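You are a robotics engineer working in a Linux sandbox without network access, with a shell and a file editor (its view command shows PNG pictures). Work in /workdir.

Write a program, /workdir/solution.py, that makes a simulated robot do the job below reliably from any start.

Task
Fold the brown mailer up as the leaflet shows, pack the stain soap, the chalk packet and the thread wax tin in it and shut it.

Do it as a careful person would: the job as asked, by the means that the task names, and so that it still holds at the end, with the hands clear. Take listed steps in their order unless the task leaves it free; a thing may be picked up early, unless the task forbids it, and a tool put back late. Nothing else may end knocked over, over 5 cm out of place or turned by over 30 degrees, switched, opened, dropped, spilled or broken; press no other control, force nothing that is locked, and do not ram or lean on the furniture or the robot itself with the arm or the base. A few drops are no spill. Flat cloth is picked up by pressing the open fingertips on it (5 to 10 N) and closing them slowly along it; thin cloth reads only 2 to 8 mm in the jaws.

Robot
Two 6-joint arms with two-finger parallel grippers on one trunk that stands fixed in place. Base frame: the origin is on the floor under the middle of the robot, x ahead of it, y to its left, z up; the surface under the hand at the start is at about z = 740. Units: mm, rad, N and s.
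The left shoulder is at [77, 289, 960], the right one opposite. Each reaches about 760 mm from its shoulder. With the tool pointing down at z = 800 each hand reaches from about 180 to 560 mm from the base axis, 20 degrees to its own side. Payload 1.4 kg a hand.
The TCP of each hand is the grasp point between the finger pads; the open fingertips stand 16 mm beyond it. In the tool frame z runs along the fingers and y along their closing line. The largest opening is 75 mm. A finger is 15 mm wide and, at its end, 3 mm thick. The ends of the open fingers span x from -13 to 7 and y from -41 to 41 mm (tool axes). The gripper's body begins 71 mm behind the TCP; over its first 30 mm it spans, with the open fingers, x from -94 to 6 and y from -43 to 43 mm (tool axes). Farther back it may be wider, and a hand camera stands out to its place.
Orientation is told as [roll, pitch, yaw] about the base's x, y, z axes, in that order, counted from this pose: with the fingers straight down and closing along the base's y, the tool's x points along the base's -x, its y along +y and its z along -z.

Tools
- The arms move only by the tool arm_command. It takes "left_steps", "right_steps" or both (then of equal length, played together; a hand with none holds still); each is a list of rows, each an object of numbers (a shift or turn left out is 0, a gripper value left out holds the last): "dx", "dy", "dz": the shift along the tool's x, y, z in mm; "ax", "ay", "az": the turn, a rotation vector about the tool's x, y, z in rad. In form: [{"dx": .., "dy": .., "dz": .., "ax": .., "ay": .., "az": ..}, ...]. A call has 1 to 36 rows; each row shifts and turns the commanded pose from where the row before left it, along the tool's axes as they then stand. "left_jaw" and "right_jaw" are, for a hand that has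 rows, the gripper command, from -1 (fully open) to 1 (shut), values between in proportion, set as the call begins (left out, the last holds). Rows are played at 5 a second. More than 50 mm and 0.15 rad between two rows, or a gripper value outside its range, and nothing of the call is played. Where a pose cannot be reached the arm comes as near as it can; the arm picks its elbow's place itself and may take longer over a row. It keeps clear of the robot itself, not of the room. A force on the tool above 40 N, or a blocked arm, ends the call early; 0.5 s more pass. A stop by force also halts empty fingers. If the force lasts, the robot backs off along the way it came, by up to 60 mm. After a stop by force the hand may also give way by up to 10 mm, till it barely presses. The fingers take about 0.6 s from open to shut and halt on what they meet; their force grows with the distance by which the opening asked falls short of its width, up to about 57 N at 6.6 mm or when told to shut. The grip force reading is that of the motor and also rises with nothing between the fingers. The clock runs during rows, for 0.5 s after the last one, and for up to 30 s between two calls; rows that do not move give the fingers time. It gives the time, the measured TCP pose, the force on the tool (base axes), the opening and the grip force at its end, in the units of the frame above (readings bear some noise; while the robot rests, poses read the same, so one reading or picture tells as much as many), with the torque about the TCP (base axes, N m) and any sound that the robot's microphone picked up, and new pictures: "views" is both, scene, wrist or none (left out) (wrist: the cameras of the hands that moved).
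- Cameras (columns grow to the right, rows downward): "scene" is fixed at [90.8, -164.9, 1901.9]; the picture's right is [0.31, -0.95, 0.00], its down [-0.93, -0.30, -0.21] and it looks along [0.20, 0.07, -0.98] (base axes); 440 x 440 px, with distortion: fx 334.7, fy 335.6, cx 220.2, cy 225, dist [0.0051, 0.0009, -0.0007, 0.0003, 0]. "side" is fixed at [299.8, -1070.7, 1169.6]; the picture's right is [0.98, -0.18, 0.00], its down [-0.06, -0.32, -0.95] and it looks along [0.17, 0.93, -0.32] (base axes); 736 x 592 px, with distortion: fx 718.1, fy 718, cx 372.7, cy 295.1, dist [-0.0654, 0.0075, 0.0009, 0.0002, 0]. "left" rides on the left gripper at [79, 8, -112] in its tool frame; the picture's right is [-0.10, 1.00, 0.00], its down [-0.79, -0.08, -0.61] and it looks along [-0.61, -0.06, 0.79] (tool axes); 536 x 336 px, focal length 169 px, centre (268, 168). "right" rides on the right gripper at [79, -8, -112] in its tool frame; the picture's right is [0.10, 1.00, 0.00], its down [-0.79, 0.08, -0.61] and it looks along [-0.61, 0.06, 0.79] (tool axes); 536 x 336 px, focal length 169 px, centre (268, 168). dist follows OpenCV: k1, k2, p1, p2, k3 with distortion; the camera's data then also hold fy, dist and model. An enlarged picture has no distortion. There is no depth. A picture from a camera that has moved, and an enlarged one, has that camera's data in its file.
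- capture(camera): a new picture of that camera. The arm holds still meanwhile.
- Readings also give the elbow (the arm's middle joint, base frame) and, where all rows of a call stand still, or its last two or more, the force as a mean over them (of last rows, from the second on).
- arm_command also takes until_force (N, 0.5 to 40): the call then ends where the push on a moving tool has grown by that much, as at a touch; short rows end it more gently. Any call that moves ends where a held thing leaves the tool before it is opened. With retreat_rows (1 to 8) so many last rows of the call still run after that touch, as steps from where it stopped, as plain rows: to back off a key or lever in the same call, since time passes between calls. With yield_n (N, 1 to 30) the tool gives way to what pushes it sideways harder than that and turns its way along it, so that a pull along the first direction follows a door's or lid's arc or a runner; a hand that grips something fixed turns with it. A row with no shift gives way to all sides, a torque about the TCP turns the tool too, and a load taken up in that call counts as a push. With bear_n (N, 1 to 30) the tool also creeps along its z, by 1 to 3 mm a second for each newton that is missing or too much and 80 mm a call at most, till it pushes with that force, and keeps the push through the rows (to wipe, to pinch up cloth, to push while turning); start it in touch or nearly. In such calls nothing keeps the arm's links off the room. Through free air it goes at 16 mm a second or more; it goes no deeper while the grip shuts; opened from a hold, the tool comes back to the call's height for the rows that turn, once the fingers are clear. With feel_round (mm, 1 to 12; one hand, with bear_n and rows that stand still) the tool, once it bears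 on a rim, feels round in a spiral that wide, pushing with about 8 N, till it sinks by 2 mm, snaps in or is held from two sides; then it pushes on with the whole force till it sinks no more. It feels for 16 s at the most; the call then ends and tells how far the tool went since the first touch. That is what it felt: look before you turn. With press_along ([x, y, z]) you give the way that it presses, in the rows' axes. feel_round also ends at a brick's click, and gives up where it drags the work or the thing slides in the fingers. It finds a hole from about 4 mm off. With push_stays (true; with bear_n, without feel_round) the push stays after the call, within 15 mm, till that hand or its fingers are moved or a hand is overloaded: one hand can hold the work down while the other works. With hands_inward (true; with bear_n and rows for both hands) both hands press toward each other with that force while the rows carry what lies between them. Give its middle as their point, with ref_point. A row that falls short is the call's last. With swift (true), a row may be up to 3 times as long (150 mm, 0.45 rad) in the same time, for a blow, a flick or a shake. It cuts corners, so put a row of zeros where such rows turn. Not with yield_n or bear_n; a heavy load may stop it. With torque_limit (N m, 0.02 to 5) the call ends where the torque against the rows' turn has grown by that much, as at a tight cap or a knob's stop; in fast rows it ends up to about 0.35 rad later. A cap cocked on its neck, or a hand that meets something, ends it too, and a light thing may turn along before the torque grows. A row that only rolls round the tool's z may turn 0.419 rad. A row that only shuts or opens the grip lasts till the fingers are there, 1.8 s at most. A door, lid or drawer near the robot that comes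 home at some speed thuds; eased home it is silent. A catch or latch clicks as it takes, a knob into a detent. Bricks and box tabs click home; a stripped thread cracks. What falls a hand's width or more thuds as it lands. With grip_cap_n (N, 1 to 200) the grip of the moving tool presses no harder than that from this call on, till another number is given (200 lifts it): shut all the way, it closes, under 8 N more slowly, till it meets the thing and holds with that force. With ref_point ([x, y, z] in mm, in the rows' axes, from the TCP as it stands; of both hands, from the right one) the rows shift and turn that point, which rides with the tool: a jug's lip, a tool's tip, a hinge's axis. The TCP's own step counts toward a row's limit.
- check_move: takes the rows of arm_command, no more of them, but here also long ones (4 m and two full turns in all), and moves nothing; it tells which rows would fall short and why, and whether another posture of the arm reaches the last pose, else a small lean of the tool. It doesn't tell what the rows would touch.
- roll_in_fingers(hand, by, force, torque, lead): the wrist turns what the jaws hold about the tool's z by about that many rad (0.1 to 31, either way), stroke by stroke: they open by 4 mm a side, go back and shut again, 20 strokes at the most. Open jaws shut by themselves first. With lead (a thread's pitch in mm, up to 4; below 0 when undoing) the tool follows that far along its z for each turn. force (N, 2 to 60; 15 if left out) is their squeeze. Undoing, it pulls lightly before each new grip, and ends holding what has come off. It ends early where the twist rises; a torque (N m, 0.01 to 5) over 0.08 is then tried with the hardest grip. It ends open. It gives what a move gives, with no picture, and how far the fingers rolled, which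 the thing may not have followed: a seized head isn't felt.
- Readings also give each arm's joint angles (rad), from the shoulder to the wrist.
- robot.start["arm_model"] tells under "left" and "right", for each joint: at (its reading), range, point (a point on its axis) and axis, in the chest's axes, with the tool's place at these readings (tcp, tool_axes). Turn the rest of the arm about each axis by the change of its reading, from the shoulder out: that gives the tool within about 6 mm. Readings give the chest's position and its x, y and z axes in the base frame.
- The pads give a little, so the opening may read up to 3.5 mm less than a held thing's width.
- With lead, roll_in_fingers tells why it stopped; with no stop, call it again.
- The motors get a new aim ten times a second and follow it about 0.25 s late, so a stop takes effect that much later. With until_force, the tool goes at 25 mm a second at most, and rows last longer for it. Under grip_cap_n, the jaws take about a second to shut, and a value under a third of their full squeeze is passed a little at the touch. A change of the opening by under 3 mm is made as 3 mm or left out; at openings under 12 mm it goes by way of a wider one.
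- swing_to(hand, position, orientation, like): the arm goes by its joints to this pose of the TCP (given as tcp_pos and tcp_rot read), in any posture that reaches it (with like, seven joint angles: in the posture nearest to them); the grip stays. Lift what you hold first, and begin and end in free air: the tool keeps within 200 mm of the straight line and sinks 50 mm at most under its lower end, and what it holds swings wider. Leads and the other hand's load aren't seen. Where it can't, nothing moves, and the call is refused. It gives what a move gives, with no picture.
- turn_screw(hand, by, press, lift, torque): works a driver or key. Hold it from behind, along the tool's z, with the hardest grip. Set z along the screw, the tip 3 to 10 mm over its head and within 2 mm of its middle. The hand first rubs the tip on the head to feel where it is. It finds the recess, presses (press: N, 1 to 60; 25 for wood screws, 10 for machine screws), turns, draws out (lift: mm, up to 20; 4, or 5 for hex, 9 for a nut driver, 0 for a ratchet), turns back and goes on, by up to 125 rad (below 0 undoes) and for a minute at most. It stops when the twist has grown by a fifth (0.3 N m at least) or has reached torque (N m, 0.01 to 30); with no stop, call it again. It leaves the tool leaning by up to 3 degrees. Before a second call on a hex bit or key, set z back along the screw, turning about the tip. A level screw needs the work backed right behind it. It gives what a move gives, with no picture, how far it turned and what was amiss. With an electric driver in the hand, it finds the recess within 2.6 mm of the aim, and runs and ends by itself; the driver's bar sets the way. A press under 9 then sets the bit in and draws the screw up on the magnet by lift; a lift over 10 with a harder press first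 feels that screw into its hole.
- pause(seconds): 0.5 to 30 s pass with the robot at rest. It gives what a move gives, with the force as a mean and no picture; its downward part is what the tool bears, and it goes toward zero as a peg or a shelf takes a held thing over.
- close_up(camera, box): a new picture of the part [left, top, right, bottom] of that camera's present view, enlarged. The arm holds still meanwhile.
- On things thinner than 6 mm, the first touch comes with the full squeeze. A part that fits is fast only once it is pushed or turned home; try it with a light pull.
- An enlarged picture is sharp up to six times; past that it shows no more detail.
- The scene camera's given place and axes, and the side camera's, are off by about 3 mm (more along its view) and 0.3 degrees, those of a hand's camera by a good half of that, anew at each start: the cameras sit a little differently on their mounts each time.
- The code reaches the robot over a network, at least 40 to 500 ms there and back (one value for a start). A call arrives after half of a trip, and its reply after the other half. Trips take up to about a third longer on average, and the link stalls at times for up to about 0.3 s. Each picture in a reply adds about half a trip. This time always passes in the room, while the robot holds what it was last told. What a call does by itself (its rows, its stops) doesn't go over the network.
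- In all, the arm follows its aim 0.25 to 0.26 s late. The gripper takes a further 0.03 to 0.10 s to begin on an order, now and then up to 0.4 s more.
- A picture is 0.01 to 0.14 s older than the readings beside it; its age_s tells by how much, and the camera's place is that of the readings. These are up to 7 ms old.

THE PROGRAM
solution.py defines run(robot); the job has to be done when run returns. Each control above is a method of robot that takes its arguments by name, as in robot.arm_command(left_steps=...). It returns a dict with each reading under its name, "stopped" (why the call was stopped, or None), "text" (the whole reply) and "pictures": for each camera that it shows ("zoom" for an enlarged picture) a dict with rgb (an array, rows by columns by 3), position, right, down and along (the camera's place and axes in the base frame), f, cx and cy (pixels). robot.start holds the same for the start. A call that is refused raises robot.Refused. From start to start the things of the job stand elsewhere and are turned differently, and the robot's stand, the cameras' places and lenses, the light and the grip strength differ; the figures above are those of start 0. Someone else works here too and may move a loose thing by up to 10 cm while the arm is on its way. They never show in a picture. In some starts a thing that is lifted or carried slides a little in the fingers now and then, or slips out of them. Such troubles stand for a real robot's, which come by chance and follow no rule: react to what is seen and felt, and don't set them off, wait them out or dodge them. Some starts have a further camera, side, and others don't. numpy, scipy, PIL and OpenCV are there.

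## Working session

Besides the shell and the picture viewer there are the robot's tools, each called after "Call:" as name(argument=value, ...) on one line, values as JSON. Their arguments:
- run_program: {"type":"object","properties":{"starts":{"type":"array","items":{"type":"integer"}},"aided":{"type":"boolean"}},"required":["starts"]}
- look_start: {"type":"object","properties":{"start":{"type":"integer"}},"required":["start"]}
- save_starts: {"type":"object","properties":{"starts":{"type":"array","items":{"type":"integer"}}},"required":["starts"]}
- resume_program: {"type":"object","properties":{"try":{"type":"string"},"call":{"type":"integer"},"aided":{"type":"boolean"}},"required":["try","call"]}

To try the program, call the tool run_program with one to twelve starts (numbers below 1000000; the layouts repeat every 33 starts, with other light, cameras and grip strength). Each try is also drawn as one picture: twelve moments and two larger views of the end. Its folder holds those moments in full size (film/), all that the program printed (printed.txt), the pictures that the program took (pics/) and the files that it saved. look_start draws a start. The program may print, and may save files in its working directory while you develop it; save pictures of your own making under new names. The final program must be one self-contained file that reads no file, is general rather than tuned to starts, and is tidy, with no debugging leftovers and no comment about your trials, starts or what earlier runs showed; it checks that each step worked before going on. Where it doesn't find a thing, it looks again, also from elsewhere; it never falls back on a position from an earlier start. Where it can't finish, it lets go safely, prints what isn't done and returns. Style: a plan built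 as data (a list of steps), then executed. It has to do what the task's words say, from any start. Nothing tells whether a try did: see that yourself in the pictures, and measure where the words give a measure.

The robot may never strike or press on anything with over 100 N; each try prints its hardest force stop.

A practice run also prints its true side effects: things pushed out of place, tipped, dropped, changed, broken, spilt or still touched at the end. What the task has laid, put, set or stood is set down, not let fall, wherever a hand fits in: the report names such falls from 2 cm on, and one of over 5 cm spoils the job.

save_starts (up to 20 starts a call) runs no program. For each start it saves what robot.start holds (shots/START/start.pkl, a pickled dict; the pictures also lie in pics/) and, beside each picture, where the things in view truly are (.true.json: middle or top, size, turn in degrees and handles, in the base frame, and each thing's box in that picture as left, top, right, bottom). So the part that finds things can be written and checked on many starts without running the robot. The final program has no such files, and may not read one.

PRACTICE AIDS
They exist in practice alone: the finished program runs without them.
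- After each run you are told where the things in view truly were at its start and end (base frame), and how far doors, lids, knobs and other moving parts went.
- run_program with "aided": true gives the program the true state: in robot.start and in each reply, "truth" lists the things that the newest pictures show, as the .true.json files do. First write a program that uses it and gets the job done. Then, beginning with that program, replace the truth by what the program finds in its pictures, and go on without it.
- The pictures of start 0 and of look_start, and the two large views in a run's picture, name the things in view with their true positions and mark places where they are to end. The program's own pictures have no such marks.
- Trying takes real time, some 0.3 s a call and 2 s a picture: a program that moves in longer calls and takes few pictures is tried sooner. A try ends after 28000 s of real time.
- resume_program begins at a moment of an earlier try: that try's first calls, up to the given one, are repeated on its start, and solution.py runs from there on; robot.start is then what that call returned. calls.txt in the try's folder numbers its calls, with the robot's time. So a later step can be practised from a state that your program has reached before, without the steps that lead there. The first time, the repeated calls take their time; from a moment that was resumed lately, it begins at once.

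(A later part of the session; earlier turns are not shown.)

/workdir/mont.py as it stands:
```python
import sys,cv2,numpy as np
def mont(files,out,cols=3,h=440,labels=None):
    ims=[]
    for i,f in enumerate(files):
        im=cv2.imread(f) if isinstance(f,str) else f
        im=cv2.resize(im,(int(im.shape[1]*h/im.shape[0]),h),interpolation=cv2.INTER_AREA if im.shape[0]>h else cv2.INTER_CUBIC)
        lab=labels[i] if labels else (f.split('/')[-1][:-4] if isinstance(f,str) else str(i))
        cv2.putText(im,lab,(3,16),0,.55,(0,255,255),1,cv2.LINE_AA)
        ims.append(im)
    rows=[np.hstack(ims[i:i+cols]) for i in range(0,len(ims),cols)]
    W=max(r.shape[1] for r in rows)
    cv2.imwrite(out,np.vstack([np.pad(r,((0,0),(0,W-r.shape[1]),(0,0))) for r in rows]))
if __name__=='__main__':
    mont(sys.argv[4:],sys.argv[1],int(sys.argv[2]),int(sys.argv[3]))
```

```bash
cd /workdir; cat src/10_base.py src/20_mailer.py src/25_items.py src/40_arm.py
```

```text
"""Folds a roll-end mailer from its flat blank, packs three things in it and shuts it.

Units are mm, N and degrees; joint angles and rotation vectors are in rad.
"""
import re
from collections import namedtuple
from itertools import product

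import cv2
import numpy as np
from scipy.optimize import least_squares

TABLE = 740.0
HANDS = ("left", "right")
CAMERAS = ("scene", *HANDS)
X, Y, Z = np.eye(3)


class Failed(Exception):
    """A step could not be done."""


# ---------------------------------------------------------------- geometry

def vec(*v):
    return np.array(v, float)


def unit(v):
    return np.asarray(v, float) / np.linalg.norm(v)


def rot(v):
    """Rotation matrix of a rotation vector."""
    return cv2.Rodrigues(np.asarray(v, float))[0]


def rotvec(m):
    v = vec(m[2, 1] - m[1, 2], m[0, 2] - m[2, 0], m[1, 0] - m[0, 1]) / 2
    s, c = np.linalg.norm(v), (np.trace(m) - 1) / 2
    if c < -0.99:
        return cv2.Rodrigues(m)[0].ravel()
    return v if s < 1e-9 else v / s * np.arctan2(s, c)


def turn(axis, degrees):
    return rot(np.asarray(axis, float) * np.radians(degrees))


def wrap(degrees):
    return (degrees + 180) % 360 - 180


class Pose:
    """A rigid placement: position p and rotation r."""

    def __init__(self, p=(0, 0, 0), r=np.eye(3)):
        self.p, self.r = np.array(p, float), np.array(r, float)

    def __mul__(self, other):
        return Pose(self.p + self.r @ other.p, self.r @ other.r)

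    def __call__(self, points):
        return np.asarray(points, float) @ self.r.T + self.p

    def inverse(self):
        return Pose(-self.r.T @ self.p, self.r.T)

    def shifted(self, by):
        return Pose(self.p + by, self.r)

    def nudged(self, twist):
        return Pose(self.p + twist[:3], rot(twist[3:]) @ self.r)

    def twist_to(self, other):
        return np.r_[other.p - self.p, rotvec(other.r @ self.r.T)]

    @property
    def yaw(self):
        return azimuth(self.r[:, 0])


def hinge(point, axis, degrees):
    r = turn(axis, degrees)
    return Pose(point - r @ point, r)


def on_table(x, y, yaw):
    return Pose((x, y, TABLE), turn(Z, yaw))


def close_to(a, b, distance, degrees):
    return np.linalg.norm(a.p - b.p) < distance and abs(wrap(a.yaw - b.yaw)) < degrees


def azimuth(v):
    return np.degrees(np.arctan2(v[1], v[0]))


def spaced(first, last, step):
    """Evenly spaced values from first to last, at most a step apart."""
    return np.linspace(first, last, max(1, int(np.ceil(abs(last - first) / step))) + 1)


def cuboid(low, high):
    return np.array(list(product(*zip(low, high))), float)


# ---------------------------------------------------------------- the mailer
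# Its frame lies on the table under the middle of the floor panel: x runs to
# the right side wall, y to the back wall. Outlines are those of the flat blank.

CARD = 3.0


def _mirrored(outline):
    return [(-x, y) for x, y in outline[::-1]]


def _panels():
    """name -> (parent, point on the crease, axis of folding up, outline)"""
    front = [(0, -119.6), (5.5, -121), (9.7, -125.3), (11, -130.5), (100.2, -130.5), (100.2, -61.5)]
    tuck = [(87.4, 250), (87.4, 291.5), (85.8, 299.6), (80.6, 307), (73.8, 311.4), (65.7, 313)]
    ear = [(100.2, 64.9), (153.5, 64.9), (157.4, 68.7), (157.4, 112.7), (132, 126.5), (100.2, 128.3)]
    panels = {
        "floor": (None, (0, 61.5), -X, [(103.3, -61.5), (103.3, 61.5), (-103.3, 61.5), (-103.3, -61.5)]),
        "front": ("floor", (0, -61.5), -X, front + _mirrored(front[1:])),
        "back": ("floor", (0, 61.5), X, [(100.2, 61.5), (100.2, 130.6), (-100.2, 130.6), (-100.2, 61.5)]),
        "lid": ("back", (0, 130.6), X, [(92.6, 130.6), (92.6, 250), (-92.6, 250), (-92.6, 130.6)]),
        "tuck": ("lid", (0, 250), X, tuck + _mirrored(tuck)),
    }
    sided = {
        "front ear": ("front", 100, [(x, -y) for x, y in ear[::-1]]),
        "back ear": ("back", 100, ear),
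        "wing": ("lid", 92.3, [(92.6, 133.7), (101, 134.8), (111, 138.3), (121, 145), (133, 157),
                               (143, 169.4), (151.9, 183.8), (151.9, 222.4), (92.6, 243.8)]),
        "outer": ("floor", 103.3, [(103.3, -62.8), (172.4, -62.8), (172.4, 62.8), (103.3, 62.8)]),
        "top": ("{} outer", 172.4, [(172.4, -59), (179.2, -58.8), (179.2, 58.8), (172.4, 59)]),
        "inner": ("{} top", 179.2, [(179.2, -58.8), (246, -55.7), (246, -44.3), (249, -42), (249, -22.5),
                                    (246, -20.2), (246, 20.2), (249, 22.5), (249, 42), (246, 44.3),
                                    (246, 55.7), (179.2, 58.8)]),
    }
    for side, sign in (("left", -1), ("right", 1)):
        for name, (parent, x, outline) in sided.items():
            panels[f"{side} {name}"] = (parent.format(side), (sign * x, 0), -sign * Y,
                                        outline if sign > 0 else _mirrored(outline))
    return panels


PANELS = _panels()


def panel_poses(base, angles):
    """Where each panel's part of the flat blank lies with the creases at these angles. The floor's angle tips it up."""
    poses = {}
    for name, (parent, point, axis, _) in PANELS.items():
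        poses[name] = poses.get(parent, base) * hinge(vec(*point, CARD / 2), axis, angles.get(name, 0))
    return poses


def rim_samples(outline, spacing):
    """Points along a counter-clockwise outline, with their outward normals."""
    points, normals = [], []
    for a, b in zip(outline, outline[1:] + outline[:1]):
        a, b = vec(*a, 0), vec(*b, 0)
        length = np.linalg.norm(b - a)
        if length > 6:
            n = max(1, int(length / spacing))
            along = (b - a) / length
            points += [a + along * (1.5 + (length - 3) * (i + 0.5) / n) for i in range(n)]
            normals += [np.cross(along, Z)] * n
    return np.array(points).reshape(-1, 3), np.array(normals).reshape(-1, 3)


def _blank_rim():
    polygons = [np.array(p[3], np.float32) for p in PANELS.values()]
    samples = [rim_samples(p[3], 4) for p in PANELS.values()]
    points, normals = (np.concatenate(s) for s in zip(*samples))
    free = [all(cv2.pointPolygonTest(g, tuple(p[:2]), False) < 0 for g in polygons)
            for p in points + 5 * normals]
    return points[free] + CARD * Z, normals[free]


BLANK_RIM = _blank_rim()


def apart(a, b):
    """How far the blank's rim shifts at most between two poses."""
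    return np.abs(a(BLANK_RIM[0]) - b(BLANK_RIM[0])).max()


# ---------------------------------------------------------------- the things to pack
# A thing's frame lies under its middle with x along its length. Colours are ranges of the log ratios of red and
# of blue to green. It is set down at `spot` in the mailer's frame, by a hand that leans and rolls clear of the walls.

Item = namedtuple("Item", "name length width height red blue spot lean roll")

SOAP = Item("stain soap", 72, 46, 18, (-0.34, 0.0), (-1.0, -0.33), (-55, 4), 30, 18)
CHALK = Item("chalk packet", 56, 50, 17, (-1.5, -0.2), (0.22, 1.5), (3, -16), 21, 0)
TIN = Item("thread wax tin", 52, 52, 17, (0.55, 2.5), (-0.5, 0.3), (57, 24), 38, -20)
ITEMS = (SOAP, CHALK, TIN)


def gap_to(item, pose, points):
    """How far points lie outside a thing's footprint."""
    d = np.abs(pose.inverse()(points)[..., :2])
    if item.length == item.width:
        return np.linalg.norm(d, axis=-1) - item.width / 2
    d = d - vec(item.length, item.width) / 2
    return np.linalg.norm(np.maximum(d, 0), axis=-1) + np.minimum(d.max(-1), 0)


# ---------------------------------------------------------------- the arms

TIP = Pose((0, 0, 16))
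DOWN = np.diag([-1.0, 1.0, -1.0])
JOINTS = [0, 1, 3, 4, 5, 6]
# a hand's camera, palm and wrist as balls, each with the upper front corner of the space round the robot's beam that it must not enter
BULK = [((79, 0, -128), 2, (190, 440, 885)), ((-44, 0, -105), 50, (190, 440, 950)), ((-44, 0, -212), 53, (190, 440, 885))]


class Arm:
    """One arm's kinematics, its calibration and what it was last told.

    Poses are those of the point between the fingertips.
    """

    PLAY = np.radians([0.23, 0.07, 0.03, 0.05, 0.09, 0.07])
    SAG = np.radians([0, 0.04, 0.05, 0.6, 1.05, 0])
    STIFFNESS = vec(80, 80, 80, 10, 10, 10)
    BIAS = np.radians([0, -0.4, -0.1, -0.2, 0, 0])
    # joint zeros, base shift, base tilt, camera shift, camera turn, extra sag
    SPREAD = np.r_[0.02, 0.02, 0.02, 0.04, 0.04, 0.04, 12, 8, 5, 0.01, 0.025, [1.7] * 3, [0.004] * 3, 0.001, 0.005]

    def __init__(self, name, start):
        self.name = name
        model = start["arm_model"][name]
        self.zero = np.array(model["at"])[JOINTS]
        self.low, self.high = np.array(model["range"])[JOINTS].T
        chest = Pose(start["chest position"], np.array(start["chest axes"]).T)
        self.points = chest(np.array(model["point"])[JOINTS])
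        self.axes = np.array([unit(chest.r @ a) for a in np.array(model["axis"])[JOINTS]])
        u, _, v = np.linalg.svd(np.array(model["tool_axes"]).T)
        self.home = chest * Pose(model["tcp"], u @ v) * TIP
        self.errors = np.zeros(len(self.SPREAD))
        self.sightings = []
        self.read(start)
        self.mount = self.nominal(self.q).inverse() * View(start["pictures"][name]).pose
        self.stand()

    def stand(self):
        """Take the arm as it stands for what it is told."""
        self.aim, self.sent = self.q.copy(), self.q.copy()
        self.way, self.trim, self.push = np.zeros((3, 6))
        self.goal = self.pose()

    def read(self, reply):
        self.q = np.array(reply[self.name + "_joint angles"])[JOINTS]
        self.width = reply[self.name + "_grip_width"]
        self.force = np.array(reply[self.name + "_wrist_force"])

    def chain(self, q):
        """The tip's pose, and the joints' points and axes."""
        p, r, points, axes = np.zeros(3), np.eye(3), [], []
        for point, axis, angle in zip(self.points, self.axes, q - self.zero):
            o, a = p + r @ point, r @ axis
            step = rot(a * angle)
            p, r = o + step @ (p - o), step @ r
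            points.append(o)
            axes.append(a)
        return Pose(p, r) * self.home, np.array(points), np.array(axes)

    def nominal(self, q):
        return self.chain(q)[0]

    def weight(self, q):
        """The torque of the arm's own weight on each joint."""
        tip, points, axes = self.chain(q)
        masses = np.array([(points[1] + points[2]) / 2, (points[2] + points[3]) / 2, points[4], tip((-40, 0, -126))])
        carried = np.array([[0, 0, 0, 0], [1.2, 1, 0.7, 0.8], [0, 1, 0.7, 0.8], [0, 0, 0.7, 0.8],
                            [0, 0, 0, 0.8], [0, 0, 0, 0.8]])
        levers = carried @ masses - carried.sum(1)[:, None] * points
        return -0.00981 * (levers[:, 1] * axes[:, 0] - levers[:, 0] * axes[:, 1])

    def true(self, q, play=0, errors=None, weight=None):
        """Where the tip really is at these readings."""
        e = self.errors if errors is None else errors
        weight = self.weight(q) if weight is None else weight
        sag = (self.SAG + vec(0, e[17], 0, e[18], 0, 0)) * weight
        tip = self.nominal(q + e[:6] + sag - self.PLAY * play)
        tilt = rot(vec(e[9], e[10], 0))
        return Pose(self.points[0] + e[6:9] + tilt @ (tip.p - self.points[0]), tilt @ tip.r)

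    def play(self):
        return np.clip((self.sent - self.q) / vec(0.004, 0.01, 0.01, 0.01, 0.01, 0.01), -1, 1)

    def strain(self):
        """The torque that each joint surely puts on the world, beyond its friction."""
        lag, drag = self.sent - self.q - self.BIAS, self.drag(self.q)
        return self.STIFFNESS * (lag - np.clip(lag, -drag, drag))

    def pose(self):
        return self.true(self.q, self.play(), weight=self.weight(self.q) - self.strain())

    def torques(self, q, push):
        return self.jacobian(q).T @ push / 1000

    def bearable(self, q, push):
        """As much of a push as leaves no joint so far behind its command that the arm counts as blocked."""
        return push / max(1, (np.abs(self.torques(q, push)) / self.STIFFNESS + self.drag(q)).max() / 0.155)

    def lens(self, errors=None):
        e = self.errors if errors is None else errors
        return self.mount.nudged(e[11:17])

    def jacobian(self, q):
        tip, points, axes = self.chain(q)
        return np.vstack([np.cross(axes, tip.p - points).T, axes.T])

    def solve(self, pose, q, push=np.zeros(6), free=np.ones(6)):
        """The readings near q that bring the tip nearest to a pose by the free joints, and the pose that they give."""
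        weights = np.repeat((1, 30), 3)
        for _ in range(25):
            tip = self.true(q, weight=self.weight(q) - self.torques(q, push))
            step = np.linalg.lstsq(weights[:, None] * self.jacobian(q) * free, weights * tip.twist_to(pose), rcond=None)[0]
            if np.abs(step).max() < 1e-4:
                break
            q = q + step * min(1, 0.4 / np.abs(step).max())
        return q, tip

    def reach(self, pose, q, push=np.zeros(6)):
        """As `solve`, within the joints' ranges; for their sake the hand may be turned a little off the pose."""
        low, high, free = np.maximum(self.low + 0.09, (-9, -9, 0.35, -9, -9, -9)), self.high - 0.09, np.ones(6)
        for _ in range(3):
            q, tip = self.solve(pose, q, push, free)
            inside = (low <= q + 1e-6) & (q - 1e-6 <= high)
            if inside.all() and np.linalg.norm(tip.twist_to(pose) / np.repeat((3, 0.2), 3)) < 1:
                return q, tip
            q, free = np.clip(q, low, high), free * inside
        raise Failed(f"the {self.name} hand cannot reach {pose.p.round()}")

    def slack(self, pose):
        """How many degrees the joints stay off their limits at this pose, or how many mm the hand stays off the robot's beam."""
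        q, tip = self.solve(pose, self.zero)
        if np.linalg.norm(tip.p - pose.p) > 0.5:
            return -1
        beam = min(np.linalg.norm(np.maximum(np.abs(self.nominal(q)(part)) - corner, 0)) - radius for part, radius, corner in BULK)
        return min(beam, np.degrees(min((q - self.low).min(), (self.high - q).min(), q[2] - 0.25)))

    def drag(self, q):
        """By how much each joint trails its command for friction."""
        return np.radians([0.25, np.clip(0.175 * self.weight(q)[1] - 0.3, 0.5, 2), 0.9, 0.8, 0.85, 0.85])

    def command(self):
        """The joint command that brings the arm to rest at its aim."""
        spring = self.torques(self.aim, self.push) / self.STIFFNESS
        return np.clip(self.aim + self.drag(self.aim) * self.way + self.trim + self.BIAS + spring, self.low + 0.04, self.high - 0.04)

    def learn(self, lens, information):
        """Refit the calibration with one more measured pose of the hand's camera."""
        spread = 0.3 * np.linalg.inv(information) + np.diag(np.repeat((0.5, 0.0015), 3) ** 2)
        self.sightings.append((self.q, self.play(), self.weight(self.q), lens,
                               np.linalg.cholesky(np.linalg.inv(spread)).T))

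        def misses(scaled):
            e = scaled * self.SPREAD
            return np.concatenate([scaled] + [w @ (self.true(q, play, e, weight) * self.lens(e)).twist_to(seen)
                                              for q, play, weight, seen, w in self.sightings])

        fit = least_squares(misses, self.errors / self.SPREAD, loss="soft_l1", f_scale=2, max_nfev=12)
        self.errors = fit.x * self.SPREAD
        self.goal = self.true(self.aim)


def between(start, waypoints, step, angle):
    """Poses from start through the waypoints, at most step mm and angle rad apart."""
    poses = []
    for goal in waypoints:
        twist = start.twist_to(goal)
        n = max(1, int(np.ceil(max(np.linalg.norm(twist[:3]) / step, np.linalg.norm(twist[3:]) / angle) - 1e-6)))
        poses += [start.nudged(twist * (i + 1) / n) for i in range(n)]
        start = goal
    return poses


class Waypoint(namedtuple("Waypoint", "pose wrench")):
    """A pose of the fingertips, and the force and torque (N mm) that they are to put on the world there."""

    def __new__(cls, pose, force=(0, 0, 0), torque=(0, 0, 0)):
        return super().__new__(cls, pose, np.r_[force, torque].astype(float))

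    def shifted(self, by):
        return Waypoint(self.pose.shifted(by))


class Body:
    """Moves the two arms and takes pictures."""

    def __init__(self, robot):
        self.robot = robot
        self.arms = {h: Arm(h, robot.start) for h in HANDS}
        self.lenses = {camera: View(robot.start["pictures"][camera]) for camera in CAMERAS}
        self.overhead = self.lenses["scene"].pose
        self.clicks = 0

    def call(self, control, **arguments):
        reply = getattr(self.robot, control)(**arguments)
        self.clicks += str(reply.get("heard")).count("click")
        return reply

    def play(self, commands, jaws=None, rest=0, **options):
        """Send joint commands, one list for each hand that moves, as rows."""
        n = max(len(c) for c in commands.values()) + rest
        commands = {h: c + c[-1:] * (n - len(c)) for h, c in commands.items()}
        tracks = {h: [self.arms[h].nominal(q) * TIP.inverse() for q in [self.arms[h].sent] + c] for h, c in commands.items()}
        rows, sources, passed = {h: [] for h in commands}, [], {h: [self.arms[h].sent] for h in commands}
        for i in range(n):
            parts = max(len(between(t[i], [t[i + 1]], 48, 0.145)) for t in tracks.values())
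            sources += [i] * parts
            for h, t in tracks.items():
                poses = [t[i].nudged(t[i].twist_to(t[i + 1]) * k / parts) for k in range(parts + 1)]
                passed[h] += list(np.linspace(passed[h][-1], commands[h][i], parts + 1)[1:])
                for a, b in zip(poses, poses[1:]):
                    step = a.inverse() * b
                    rows[h].append(dict(zip(("dx", "dy", "dz", "ax", "ay", "az"),
                                            np.r_[step.p, rotvec(step.r)].tolist())))
        grips = {h + "_jaw": float(np.clip(1 - opening / 37.5, -1, 1)) for h, opening in (jaws or {}).items()}
        for i in range(0, len(sources), 36):
            reply = self.call("arm_command", **{h + "_steps": r[i:i + 36] for h, r in rows.items()}, **grips, **options)
            for arm in self.arms.values():
                arm.read(reply)
            let_go = re.search(r"row (\d+).*held thing left", reply["stopped"] or "")
            short = re.search(r"(left|right) hand out of reach.*?row (\d+).*?short by ([\d.]+)", reply["text"])
            if let_go:
                told, done = {h: [arm.sent] for h, arm in self.arms.items()}, sources[min(i + int(let_go[1]), len(sources)) - 1]
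                for arm in self.arms.values():
                    arm.sent = arm.q.copy()
                return self.play({**told, **{h: c[done:] for h, c in commands.items()}}, jaws, 1, **options)
            if reply["stopped"]:
                for arm in self.arms.values():
                    arm.stand()
                raise Failed(f"an arm was {reply['stopped'].split(';')[0]}")
            if short:
                row = i + int(short[2])
                for h in commands:
                    length = np.linalg.norm([rows[h][row - 1][axis] for axis in ("dx", "dy", "dz")])
                    missing = min(1, float(short[3]) / (length + 0.1)) * (h == short[1])
                    self.arms[h].stand()
                    self.arms[h].sent = passed[h][row] + missing * (passed[h][row - 1] - passed[h][row])
                raise Failed(f"the {short[1]} hand has come to the end of its reach")
        for h, c in commands.items():
            self.arms[h].sent = c[-1]

    def drive(self, plans, **options):
        """Play each hand's list of (joint angles, pose, wrench)."""
        commands = {h: [] for h in plans}
        for h, plan in plans.items():
            arm = self.arms[h]
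            for q, arm.goal, arm.push in plan:
                arm.way = np.clip(arm.way + (q - arm.aim) / 0.004, -1, 1)
                arm.trim = arm.trim * np.exp(-np.abs(q - arm.aim).max() / 0.9)
                arm.aim = q
                commands[h].append(arm.command())
        self.play(commands, **options)

    def travel(self, ways, **options):
        """Take each hand by its joints through poses in free air."""
        plans = {}
        for h, waypoints in ways.items():
            arm, plans[h] = self.arms[h], []
            q = arm.aim
            for goal, _ in waypoints:
                end, goal = arm.reach(goal, arm.zero)
                n = int(np.abs(end - q).max() / 0.1) + 1
                plans[h] += [(q + (end - q) * t, goal, np.zeros(6)) for t in np.arange(1, n + 1) / n]
                q = end
        self.drive(plans, **options)

    def move(self, ways, step=25, **options):
        """Take each hand straight from waypoint to waypoint."""
        plans = {}
        for h, waypoints in ways.items():
            arm, plans[h] = self.arms[h], []
            q, pose, push = arm.aim, arm.goal, arm.push
            for goal, force in waypoints:
                twist = pose.twist_to(goal)
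                n = int(np.ceil(max(np.linalg.norm(twist[:3]) / step, np.linalg.norm(twist[3:]) / 0.1,
                                    np.linalg.norm((force - push)[:3]) / 3, 1e-3)))
                for t in np.arange(1, n + 1) / n:
                    wrench = arm.bearable(q, push + (force - push) * t)
                    q, tip = arm.reach(pose.nudged(twist * t), q, wrench)
                    plans[h].append((q, tip, wrench))
                pose, push = goal, force
        self.drive(plans, **options)

    def follow(self, hand, waypoints, step=10, gain=0.7, most=3, **options):
        """Take a hand through its waypoints, making up at each for what it missed, with at most so many newtons."""
        arm = self.arms[hand]
        for waypoint in waypoints:
            self.move({hand: [waypoint]}, step, **options)
            lag = np.linalg.solve(arm.jacobian(arm.q), arm.pose().twist_to(arm.goal))
            limit = most * vec(0.5, 0.5, 0.4, 0.25, 0.2, 0.06) / arm.STIFFNESS + arm.drag(arm.aim)
            arm.trim = np.clip(arm.trim + gain * lag, -limit, limit)

    def grip(self, hand, opening, rest=3, **options):
        self.play({hand: [self.arms[hand].sent]}, {hand: opening}, rest, **options)

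    def camera(self, name):
        return self.overhead if name == "scene" else self.arms[name].pose() * self.arms[name].lens()

    def view(self, camera, points=None):
        """A new picture: the whole of it, or an enlarged part that holds these points."""
        if points is None:
            reply, name = self.call("capture", camera=camera), camera
        else:
            whole = self.lenses[camera]
            uv, size = whole.project(points, self.camera(camera)), vec(*whole.rgb.shape[1::-1])
            low, high = np.clip(uv.min(0), 0, size), np.clip(uv.max(0), 0, size)
            half = np.maximum((high - low) / 2, size / 12)
            middle = np.clip((low + high) / 2, half, size - half)
            box = np.r_[middle - half, middle + half].astype(int).tolist()
            reply, name = self.call("close_up", camera=camera, box=box), "zoom"
        return View(reply["pictures"][name], self.camera(camera))
```

```bash
cd /workdir; cat src/50_job.py src/80_plan.py src/90_run.py
```

```text
# ---------------------------------------------------------------- ways to hold the hands

def facing(yaw, lean=0, towards=0):
    """A tool orientation: fingers down and turned by yaw, then leant so that the tips lead towards an azimuth."""
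    return turn(turn(Z, towards) @ -Y, lean) @ turn(Z, yaw) @ DOWN


def pointing(lean_x, lean_y, camera):
    """A tool orientation whose tips lead by these angles along x and y, with the hand's camera towards a direction."""
    z = unit((np.tan(np.radians(lean_x)), np.tan(np.radians(lean_y)), -1))
    y = unit(np.cross(z, camera))
    return np.c_[np.cross(y, z), y, z]


def side(hand):
    """The sign of the mailer's x on a hand's side, once the mailer faces the robot."""
    return 1 if hand == "right" else -1


def other(hand):
    return HANDS[hand == "left"]


def leaning(hand, outward, backward, camera=-90):
    """`pointing` as the right hand would, with the camera towards an azimuth; the left hand's is the mirror image."""
    return pointing(side(hand) * outward, backward, turn(Z, camera) @ X * (side(hand), 1, 1))


def from_shoulder(hand, points):
    return np.asarray(points)[..., :2] - (60, -300 * side(hand))


def natural(hand, point):
    """The most upright pose in which a hand easily reaches a point."""
    out = from_shoulder(hand, point)
    return Pose(point, facing(azimuth(out), max(0, (np.linalg.norm(out) - 385) / 6.3), azimuth(out)))


def along(value, table):
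    """Interpolates the row of a table whose first column has this value."""
    table = np.array(table, float)
    return [np.interp(value, table[:, 0], column) for column in table.T[1:]]


# ---------------------------------------------------------------- where the mailer goes

MIDDLE = vec(0, 55, 0)


def _press_spots():
    polygons = [np.array(p[3], np.float32) for p in PANELS.values()]
    return np.array([(x, y, CARD) for x in range(-225, 226, 15) for y in range(-112, 300, 15)
                     if max(cv2.pointPolygonTest(g, (x, y), True) for g in polygons) > 8
                     and np.linalg.norm(BLANK_RIM[0] - (x, y, CARD), axis=1).min() > 28])


PRESS_SPOTS = _press_spots()


def slide_path(start, goal, turning):
    """Poses of the blank while it turns about its middle and that middle goes straight."""
    a, b = start(MIDDLE), goal(MIDDLE)
    n = int(max(abs(turning) / 4, np.linalg.norm(b - a) / 10)) + 1
    return [on_table(*(a + (b - a) * t)[:2], start.yaw + turning * t) * Pose(-MIDDLE) for t in np.arange(n + 1) / n]


def crowding(table, poses):
    """A cost that grows as the flat blank comes near other things."""
    rims = np.array([pose(BLANK_RIM[0][::4]) for pose in poses])
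    return (np.maximum(0, 40 - table.room(rims).min(1)) ** 2).sum()


def raising_place(table):
    """Where the front and back walls are raised: askew, so that each hand reaches one, and clear of the robot's beam."""
    return min((on_table(415, y, -30) for y in range(-20, 81, 10)), key=lambda place: place.p[1] + crowding(table, [place]))


def working_place(table):
    """Where the mailer stands for the rest of the job: square in front of the robot."""
    return on_table(np.interp(table.low[0], (150, 200, 310, 350), (375, 395, 395, 425)), 0, -90)


def plan_slide(table, start, goal):
    """The blank's best path from start to goal, straight or by way of a place with room to turn."""
    short = wrap(goal.yaw - start.yaw)
    paths = []
    for turning in [short] + [short - 360 * np.sign(short)] * int(abs(short) > 100):
        paths.append(slide_path(start, goal, turning))
        for x, y, share in product(range(0, 81, 40), range(-40, 121, 40), (0, 0.5)):
            via = on_table(max(350, table.low[0] + 110) + x, y, start.yaw + share * turning) * Pose(-MIDDLE)
            paths.append(slide_path(start, via, share * turning) + slide_path(via, goal, (1 - share) * turning)[1:])
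    return min(paths, key=lambda path: crowding(table, path) + 30 * len(path))


# ---------------------------------------------------------------- the job

def sight_pose(hand, x, y, z, yaw, lean, towards):
    """A pose given for the left hand; the right hand's is the mirror image."""
    s = -side(hand)
    return Pose((x, s * y, z), facing(s * yaw, lean, s * towards))


WATCH = (280, 250, 1040, -45, 35, -45)
ASIDE = (180, 520, 970, 30, 5, 30)


class Work:
    """What is known of the scene, and the moves that all steps share. Points are in the mailer's frame."""

    def __init__(self, robot):
        self.body = Body(robot)
        self.arms = self.body.arms
        self.box, self.table = None, None
        self.shape = dict.fromkeys(PANELS, 0)
        self.places, self.laden = {}, set()
        self.curled, self.latched = set(), set()

    def park(self, sight=WATCH, hands=HANDS):
        poses = {h: sight_pose(h, *sight) for h in hands}
        ways = {h: [Waypoint(pose)] for h, pose in poses.items() if np.linalg.norm(self.arms[h].goal.p - pose.p) > 15}
        if ways:
            self.body.travel(ways, jaws=dict.fromkeys(ways, 75), rest=1)

    def around(self, margin, flat=()):
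        """Points that enclose the mailer, also if some of its creases should be flat."""
        points = [corners(name, pose, 0) for shape in (self.shape, {**self.shape, **dict.fromkeys(flat, 0)})
                  for name, pose in panel_poses(self.box, shape).items()]
        return (np.concatenate(points)[:, None] + cuboid((-margin, -margin, 0), (margin, margin, 0))).reshape(-1, 3)

    def look(self, *creases):
        """Find the mailer and measure these creases, and those of its walls and lid that may have given way."""
        watched = [name for name in (("lid",) if self.latched else ("floor", "front", "back", "lid")) if self.shape[name]]
        watched += [name for name in PANELS if "ear" in name and PANELS[name][0] in watched]
        loose = [name for name in PANELS if name in creases or name in watched]
        expected = self.box
        for sight, margin in ((WATCH, 45), (WATCH, 100), (ASIDE, 200)):
            self.park(sight)
            self.views = [self.body.view("scene", self.around(margin, creases))]
            found, share = search_mailer(self.views[0], self.box, self.shape, 44, margin + 90)
            if share > 0.5:
                moved, self.box = np.linalg.norm(found.p - self.box.p), found
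                if moved < margin:
                    break
        else:
            raise Failed("the mailer is not to be seen")
        self.box = fit_mailer(self.views[0], self.box, self.shape, loose)
        if loose:
            self.park()
            self.views += [self.body.view(hand, self.around(25, creases)) for hand in HANDS]
            guesses = [self.box, expected] if apart(self.box, expected) > 3 else [self.box]
            self.box, self.shape = fit_shape(self.views, guesses, self.shape, loose)

    def tip(self, point, r, finger=(0, 0, 0), force=(0, 0, 0)):
        """The waypoint that puts a point of the fingers at a point with a force."""
        pose, force = self.box * Pose(point, r) * Pose(-np.asarray(finger)), self.box.r @ force
        return Waypoint(pose, force, np.cross(pose.r @ finger, force))

    def panel(self, name, angles={}):
        return panel_poses(Pose(), {**self.shape, **angles})[name]

    def against(self, name, spot, angles, r, finger=(0, 0, 0), across=0, inward=0):
        """The waypoint that pushes a spot of a panel's outer face, across the panel and towards its crease."""
        pose = self.panel(name, angles)
        point = pose(spot)
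        point[2] = max(point[2], 0)
        return self.tip(point, r, finger, pose.r @ (across * Z + inward * np.cross(PANELS[name][2], Z)))

    def where(self, hand, finger=(0, 0, 0)):
        return self.box.inverse()(self.arms[hand].pose()(finger))

    def hold(self, hand, point, r, force=20):
        """Press a flat panel on the table with shut fingertips, partly along them to spare the wrist."""
        point = vec(*point, CARD)
        self.body.travel({hand: [self.tip(point - 90 * r[:, 2] + 30 * Z, r)]}, jaws={hand: 0})
        self.body.move({hand: [self.tip(point + 20 * Z, r), self.tip(point + 4 * Z, r),
                               self.tip(point, r, force=force * unit(r[:, 2] * (0.4, 0.4, 0) - Z))]}, step=15)

    def pinch(self, hand, panel, **options):
        self.body.grip(hand, 0, **options)
        if not 0.8 < self.arms[hand].width < 6:
            raise Failed(f"the {panel} is not between the fingers")

    def on_front(self, hand, angle, force=0, back=0):
        """The waypoint at which the fingers stand astride the front wall and press it on the table."""
        r = leaning(hand, -24, 90 - angle, 0)
        return self.tip(self.panel("front", {"front": angle})((58 * side(hand), -104, 1.5)) - back * r[:, 2], r, force=-force * Z)

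    def pinch_front(self, hand, force):
        """Take the front wall between the fingers, set it upright and press the mailer on the table by it."""
        gate = self.on_front(hand, 87).shifted(self.box.r @ (120 * side(hand), -15, 110))
        self.body.travel({hand: [gate, self.on_front(hand, 87, back=70)]}, jaws={hand: 44})
        self.body.follow(hand, [self.on_front(hand, 87, back=back) for back in (40, 15, 0)])
        self.pinch(hand, "front wall")
        self.body.move({hand: [self.on_front(hand, 87, force)]})
        self.shape["front"] = 87

    def withdraw(self, hand, by=90, opening=None):
        """Take the load off, open the fingers if told to, and draw back along them."""
        rest = Waypoint(self.arms[hand].goal)
        if opening:
            self.body.move({hand: [rest]}, step=5)
            self.body.grip(hand, opening, grip_cap_n=200)
        self.body.move({hand: [rest, rest.shifted(12 * Z), rest.shifted(12 * Z - by * rest.pose.r[:, 2])]}, rest=2)

    def let_go(self):
        """After a trouble: set down what is carried, take the load off both hands, free the fingers and draw them back."""
        for hand in sorted(HANDS, key=lambda h: np.linalg.norm(self.arms[h].push[:3])):
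            arm = self.arms[hand]
            if arm.goal.p[2] < TABLE + 200:
                try:
                    if hand in self.laden:
                        self.laden.discard(hand)
                        self.body.move({hand: [Waypoint(Pose((*arm.goal.p[:2], TABLE + GRASP_HEIGHT), arm.goal.r), -3 * Z)]}, 6, rest=2)
                        arm.goal = arm.pose()
                    self.withdraw(hand, 70, min(75, arm.width + 25) if 0.8 < arm.width else None)
                except (Failed, self.body.robot.Refused) as trouble:
                    print(f"The {hand} hand does not draw back freely: {trouble}.")

    def catch(self, hand, edge, inward, r, finger):
        """Set a fingertip on the table outside a flat panel's edge and slide it in; whether it met the edge."""
        edge = vec(*edge, 0)
        for gap in (5, 8, 11):
            start = edge - gap * inward
            self.body.move({hand: [self.tip(start + 25 * Z, r, finger), self.tip(start + 8 * Z, r, finger)]}, step=15)
            self.body.move({hand: [self.tip(start, r, finger), self.tip(start, r, finger, -4 * Z)]}, step=3)
            landed = self.where(hand, finger)
            goal = landed + inward * ((edge - landed) @ inward)
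            self.body.move({hand: [self.tip(landed, r, finger, 1.5 * inward - 4 * Z),
                                   self.tip(goal, r, finger, 3 * inward - 4 * Z),
                                   self.tip(goal, r, finger, 5 * inward - 4 * Z)]}, step=2, rest=1)
            caught = self.where(hand, finger)
            if (edge - landed) @ inward > -1 and (caught - edge) @ inward < 6 and caught[2] - landed[2] < 2:
                return True
            self.body.move({hand: [self.tip(caught - 12 * inward + 3 * Z, r, finger)]})
        return False


# ---- getting ready

SIGHTS = [(330, 200, 900, 0, 10, -30), (360, 120, 830, -70, 10, -60), (300, 90, 850, -120, 25, -90),
          (400, 60, 820, 20, 35, 0), (380, 0, 830, -40, 35, -100), (280, 60, 820, 40, 5, 0),
          (380, 180, 810, -20, 25, -120)]
CLOSE_SIGHTS = [(400, 150, 800, -10, 45, -85), (400, 20, 810, 80, 25, -40), (440, 90, 830, -90, 30, -30),
                (360, 60, 800, -25, 45, -35), WATCH]


def survey(work):
    """Find the blank and the table, and correct the overhead camera's pose by the blank."""
    work.park(ASIDE)
    whole = work.body.view("scene")
    rough, share = search_mailer(whole, on_table(450, 0, 0), work.shape, 180, 300)
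    if share < 0.5:
        raise Failed("the blank is not in the picture")
    view = work.body.view("scene", rough(cuboid((-270, -150, 0), (270, 330, 0))))
    given = view.pose = work.body.lenses["scene"].pose
    fit_to_blank(view, rough, 12)
    seen = given * view.pose.inverse() * rough
    middle = seen(MIDDLE)
    middle = given.p + (middle - given.p) * (TABLE - given.p[2]) / (middle[2] - given.p[2])
    work.box = on_table(*middle[:2], seen.yaw) * Pose(-MIDDLE)
    view.pose = given
    fit_to_blank(view, work.box, 5, (4, 0.005))
    whole.pose = work.body.overhead = view.pose
    work.table = Table(whole, work.box)
    found = {item: find_item(whole, item, work.table.low, work.table.high, tolerance=16) for item in ITEMS}
    work.places = {item: pose for item, pose in found.items() if pose}


def calibrate(work, hand, sights):
    """Learn where a hand truly is from its camera's pictures of the flat blank."""
    arm, before = work.arms[hand], work.box
    known, errors = list(arm.sightings), arm.errors
    for pose in [sight_pose(hand, *sight) for sight in sights]:
        if arm.slack(pose) < 5:
            continue
        work.body.travel({hand: [Waypoint(pose)]}, rest=2)
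        view = work.body.view(hand)
        agree, information = fit_to_blank(view, work.box, 25 if len(arm.sightings) < 3 else 12)
        if agree > 50:
            arm.learn(view.pose, information)
    work.look()
    if apart(work.box, before) > 5:
        arm.sightings, arm.errors = known, errors
        raise Failed("the blank moved while it served as the reference")
    if len(arm.sightings) < 3:
        raise Failed(f"the {hand} hand's camera does not see the blank")


def slide_stroke(work, path):
    """Press on the flat blank with both hands and take it as far along a path as they reach."""
    tracks = np.array([pose(PRESS_SPOTS) for pose in path])
    room = {}
    for h in HANDS:
        out = np.linalg.norm(from_shoulder(h, tracks), axis=-1)
        room[h] = np.minimum.reduce([590 - out, out - 250, tracks[..., 0] - max(work.table.low[0] + 25, 300),
                                     150 - np.linalg.norm(tracks - tracks[0], axis=-1)])
    spans = np.linalg.norm(PRESS_SPOTS[:, None] - PRESS_SPOTS, axis=-1) - 200
    across = tracks[:, :, None, 1] - tracks[:, None, :, 1] - 180
    margin = np.minimum(np.minimum(room["left"][:, :, None], room["right"][:, None]), np.minimum(spans, across))
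    margin = np.minimum.accumulate(margin)
    last = int((margin.max((1, 2)) >= 0).sum()) - 1
    if last < 1:
        raise Failed("the blank is out of reach")
    ways = {h: tracks[:last + 1, i] for h, i in zip(HANDS, np.unravel_index(margin[last].argmax(), spans.shape))}

    def at(hand, point, height=0, force=(0, 0, 0)):
        return Waypoint(natural(hand, point).shifted(height * Z), force)

    work.body.travel({h: [at(h, w[0], 60)] for h, w in ways.items()}, jaws=dict.fromkeys(HANDS, 0))
    work.body.move({h: [at(h, w[0], 10), at(h, w[0], 0, -10 * Z)] for h, w in ways.items()}, step=12)
    work.body.move({h: [at(h, p, 0, 5 * unit(d) - 10 * Z) for p, d in zip(w, np.gradient(w, axis=0))]
                    for h, w in ways.items()}, step=40)
    work.body.move({h: [at(h, w[-1], 0, -8 * Z), at(h, w[-1], 5), at(h, w[-1], 60)] for h, w in ways.items()})
    work.box = path[last]


def slide_blank(work):
    goal = raising_place(work.table)
    for _ in range(12):
        if close_to(work.box, goal, 12, 3.5):
            return
        slide_stroke(work, plan_slide(work.table, work.box, goal))
        work.look()
    raise Failed("the blank does not slide into place")


# ---------------------------------------------------------------- the plan
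# `angles` are the ranges in which creases must be seen after a step; `ready` sees to the mailer's place before it.

Step = namedtuple("Step", "name action arguments angles ready", defaults=((), {}, None))
FLAT, RAISED, UPRIGHT, BENT, SQUARE = (-5, 8), (42, 102), (68, 102), (70, 115), (85, 103)

PLAN = [
    Step("find the blank", survey),
    *[Step(f"calibrate the {h} arm", calibrate, (h, SIGHTS)) for h in HANDS],
    Step("clear the table round the blank", clear_table),
    Step("slide the blank within reach", slide_blank),
    *[Step(f"refine the {h} arm's calibration", calibrate, (h, CLOSE_SIGHTS)) for h in HANDS],
    Step("crease the back wall", crease_back, (), {"floor": RAISED, "back": RAISED, "front": (-5, 70)}),
    Step("crease the front wall", crease_front, (), {"floor": FLAT, "front": RAISED}),
    Step("fold the front wall up", fold_front, (), {"front": UPRIGHT}),
    Step("fold the back wall up", fold_back, (), {"back": UPRIGHT, "lid": (-30, 45)}),
    *[Step(f"fold the {h} ears in", fold_ears, (h,), {f"{h} back ear": EAR_IN, f"{h} front ear": EAR_IN}, place_mailer)
      for h in ("right", "left")],
    *[Step(f"roll the {h} side wall in", roll_side, (h,), {f"{h} outer": SQUARE, f"{h} top": BENT, f"{h} inner": BENT}, place_mailer)
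      for h in ("right", "left")],
    *[Step(f"pack the {item.name}", pack, (item,), {}, place_mailer) for item in ITEMS],
    *[Step(f"fold the {h} wing", fold_wing, (h,), {f"{h} wing": SQUARE}, place_mailer) for h in ("right", "left")],
    Step("fold the tuck and shut the lid", shut_lid, ("right",), {"lid": SQUARE, "tuck": BENT}, place_mailer),
]


def amiss(work, step):
    """Look at the mailer; the creases that do not stand as the step asks."""
    work.look(*step.angles)
    return [f"the {name} stands at {work.shape[name]:.0f} degrees" for name, (low, high) in step.angles.items()
            if not low <= work.shape[name] <= high]


def attempt(work, step):
    """Carry out one step and check it, beginning it anew after a trouble. Returns whether it was done."""
    for again in range(6):
        try:
            if again and work.table and not amiss(work, step) and step.angles:
                return True
            if step.ready:
                step.ready(work)
            step.action(work, *step.arguments)
            if step.angles and (faults := amiss(work, step)):
                raise Failed(" and ".join(faults))
            return True
        except (Failed, work.body.robot.Refused) as trouble:
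            print(f"Trouble at '{step.name}': {trouble}.")
            work.let_go()
    return False


def run(robot):
    work = Work(robot)
    for index, step in enumerate(PLAN):
        if not attempt(work, step):
            print("Not done:", "; ".join(step.name for step in PLAN[index:]))
            return
    print("The mailer is folded, packed and shut.")
```

```bash
cd /workdir; cat lg.sh; NOITEM=1 ./lg.sh 108_start10; ls runs/108_start10 runs/108_start10/pics | head -80
```

```text
#!/bin/bash
# lg.sh [run]: the newest log, shortened
cd /workdir; R=${1:-$(ls -dt runs/*/ | head -1)}; echo $R; sed -E -e 's/\| box/|/' -e 's/tilt 0 //' -e 's/ felt.*w / w /' -e 's/the commanded pose is now the measured one//' -e 's/ [LR][fb]e=(89|9[01])( |\([0-9]*\) )/ /g;s/ [LR][fb]e=(89|9[01]) / /g' -e 's/ [LR](outer|top|inner)=(8[6-9]|9[0-4])(\([0-9]*\))?//g' -e '/stopped in row [0-9]* \(.* hand\): the held thing left the tool; .\]/{/heard/!d}' ${NOITEM:+-e 's/ soap\(.*//'} $R/log.txt | cut -c1-${W:-190} | tail -${N:-100}
108_start10
runs/108_start10:
calls.txt
ck_fold_back.pkl
ck_fold_ears_r.pkl
film
film.png
log.txt
look_0204.pkl
pics
printed.txt
s000_fold_back1470.jpg
s001_fold_back1472.jpg
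s002_fold_back1473.jpg
s003_fold_back1474.jpg
s004_fold_back1474.jpg
s005_fold_back1474.jpg
s006_fold_back1474.jpg
s007_fold_back1474.jpg
s008_fold_back1474.jpg
s009_fold_back1474.jpg
s010_fold_back1477.jpg
s011_fold_back1480.jpg
s012_fold_back.jpg
s013_trouble.jpg
s014_trouble.jpg
solution.py

runs/108_start10/pics:
207_zoom.json
207_zoom.png
212_zoom.json
212_zoom.png
214_zoom.json
214_zoom.png
216_zoom.json
216_zoom.png
218_zoom.json
218_zoom.png
220_zoom.json
220_zoom.png
222_zoom.json
222_zoom.png
224_zoom.json
224_zoom.png
226_zoom.json
226_zoom.png
228_zoom.json
228_zoom.png
230_zoom.json
230_zoom.png
234_zoom.json
234_zoom.png
236_zoom.json
236_zoom.png
239_zoom.json
239_zoom.png
240_zoom.json
240_zoom.png
241_zoom.json
241_zoom.png
244_zoom.json
244_zoom.png
245_zoom.json
245_zoom.pngsed: can't read 108_start10/log.txt: No such file or directory
```

```bash
cd /workdir; NOITEM=1 ./lg.sh runs/108_start10; cat runs/108_start10/printed.txt | tail -5; cat sm.sh; cat runs/108_start10/calls.txt | tail -3
```

```text
runs/108_start10
    175 fold_back:1470 l tip [-13.7 245.8 103.7] miss [-3.7 -4.2 -6.3] read [ 4.9  5.1 -0.6] w 0.0
[176] fold_back1470: floor=0 front=84 back=50 Rfe=-5 Lbe=1 Rbe=0 | 411 -9 -31 err 1.2 -4.3 0.3
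    177 fold_back:1472 l tip [ 19.  136.5  67.2] miss [-1.  -3.8 -3.6] read [-4.9 -3.9  2.2] w 0.0
[178] fold_back1472: floor=0 front=84 back=51 Rfe=-5 Lbe=1 Rbe=0 | 411 -9 -31 err 1.2 -4.3 0.3
    179 fold_back:1473 l tip [13.  24.7 96.2] miss [-7.  -3.7 -4.6] read [-5.  -2.7  0.9] w 0.0
[180] fold_back1473: floor=0 front=85 back=113(53) Rfe=-5 Rbe=0 lid=2 | 411 -9 -31 err 1.2 -4.3 0.3
    181 fold_back:1474 l tip [12.9 14.4 85.8] miss [-7.1 -7.5  0.4] read [ 0.1 -1.4 -3.7] w 0.0
[182] fold_back1474: floor=0 front=85 back=120(53) Rfe=-5 Rbe=0 lid=2 | 411 -9 -31 err 1.2 -4.3 0.3
    183 fold_back:1474 l tip [15.2 15.4 66.2] miss [-4.8 -1.8 -2.8] read [ 6.3 -0.8 -3.1] w 0.0
[184] fold_back1474: floor=0 front=85 back=127(53) Rfe=-5 Rbe=0 lid=2 | 411 -9 -31 err 1.2 -4.3 0.3
    185 fold_back:1474 l tip [19.7 15.  54.4] miss [-0.3  1.4  1. ] read [ 5.4 -0.1 -4.8] w 0.0
[186] fold_back1474: floor=0 front=85 back=134(53) Rfe=-5 Lbe=-0 Rbe=-0 | 411 -9 -31 err 1.2 -4.3 0.3
    187 fold_back:1474 l tip [19.2 12.6 49.6] miss [-0.8  2.2  8.7] read [ 7.2 -1.  -8. ] w 0.0
[188] fold_back1474: floor=0 front=85 back=137(53) Rfe=-5 Lbe=-2 Rbe=-2(2) | 411 -9 -31 err 1.2 -4.3 0.3
    189 fold_back:1474 l tip [19.1  8.3 45.5] miss [-0.9  2.6 13.5] read [ 10.   -3.9 -14.8] w 0.0
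[190] fold_back1474: floor=0 front=85 back=142(53) Rfe=-5 Lbe=-9(-0) Rbe=-9(2) | 411 -9 -31 err 1.2 -4.3 0.3
    191 fold_back:1474 l tip [19.8  5.2 42.4] miss [-0.2  2.8 17.4] read [  5.4  -5.5 -21.5] w 0.0
[192] fold_back1474: floor=0 front=85 back=145(53) Rfe=-5 Lbe=-17(-0) Rbe=-17(2) | 411 -9 -31 err 1.2 -4.3 0.3
    193 fold_back:1474 l tip [19.4  2.8 38.6] miss [-0.6  2.6 19.9] read [  6.6  -5.8 -25.6] w 0.0
[194] fold_back1474: floor=0 front=85 back=148(53) Rfe=-5 Lbe=-24(-0) Rbe=-24(2) | 411 -9 -31 err 1.2 -4.3 0.3
    196 fold_back:1477 l tip [-22.6 227.6 137.8] miss [ 7.4 -2.4 -2.2] read [-4.1 -4.3  0.2] w 0.0
[197] fold_back1477: floor=0 front=70(82) back=95(53) Rfe=-5 Lbe=-36(-0) Rbe=-36(2) | 411 -10 -31 err 1.2 -3.3 0.3
    198 fold_back:1480 l tip [-191.   256.6  203.5] miss [ 9.  -3.4  3.5] read [-2.7 -0.8 -2.2] w 0.0
[199] fold_back1480: floor=0 front=68(82) back=95(88) Rfe=-5 Lbe=-36(-0) Rbe=-36(2) lid=0(-6) | 411 -9 -31 err 1.2 -4.3 0.3
[204] fold_back: floor=0 front=68 back=95 Lfe=-5 Rfe=-5 Lbe=-36 lid=0(4) | 411 -9 -31 err 2.0 -4.1 0.5
   note 205 ['left hand out of reach, approached as far as the arm can: row 23 (row 23: the arm would meet the other arm; short by 18.0 mm and 0.0 rad)']
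[205] TROUBLE in fold_ears_r : <run_path>.Failed: the left hand has come to the end of its reach @ ['place_mailer:1490', 'travel:814', 'drive:801', 'play:1984', 'play:787']
     l tip [ -76.8 -110.5  134. ] miss [-0.9 -1.8  0.2] read [ 6.7 -5.   2.7] w 44.0
     r tip [   3.9 -275.2  302.3] miss [-1.6 -3.6  2.3] read [-0.2  0.1 -2. ] w 75.0
[207] trouble: floor=0 front=68 back=95 Lfe=-5 Rfe=-5 Lbe=-36 lid=0(4) | 411 -9 -31 err 2.0 -4.1 0.5
Trouble at 'fold the right ears in': the left hand has come to the end of its reach.
#!/bin/bash
# sm.sh PREFIX : troubles and last state of each try of a run
cd /workdir; for R in runs/${1:-$(ls -t runs | head -1 | cut -c1-3)}_*/; do echo "== $R $(grep -c . $R/log.txt) lines; $(tail -1 $R/printed.txt | cut -c1-60)"; N=999 ./lg.sh $R | grep -E "TROUBLE|GAVE|Error|END|force" | sed -e 's/<run_path>.Failed: //' | cut -c1-170; NOITEM=1 N=400 ./lg.sh $R | grep -E "^\[" | tail -1; done
205 412.9 s arm_command
206 413.0 s close_up
207 413.1 s close_up
```

```bash
cd /workdir; python3 mont.py v/a.png 3 400 runs/108_start10/s00[3579]*.jpg runs/108_start10/s010*.jpg runs/108_start10/s012*.jpg
```

```text
(no output)
```

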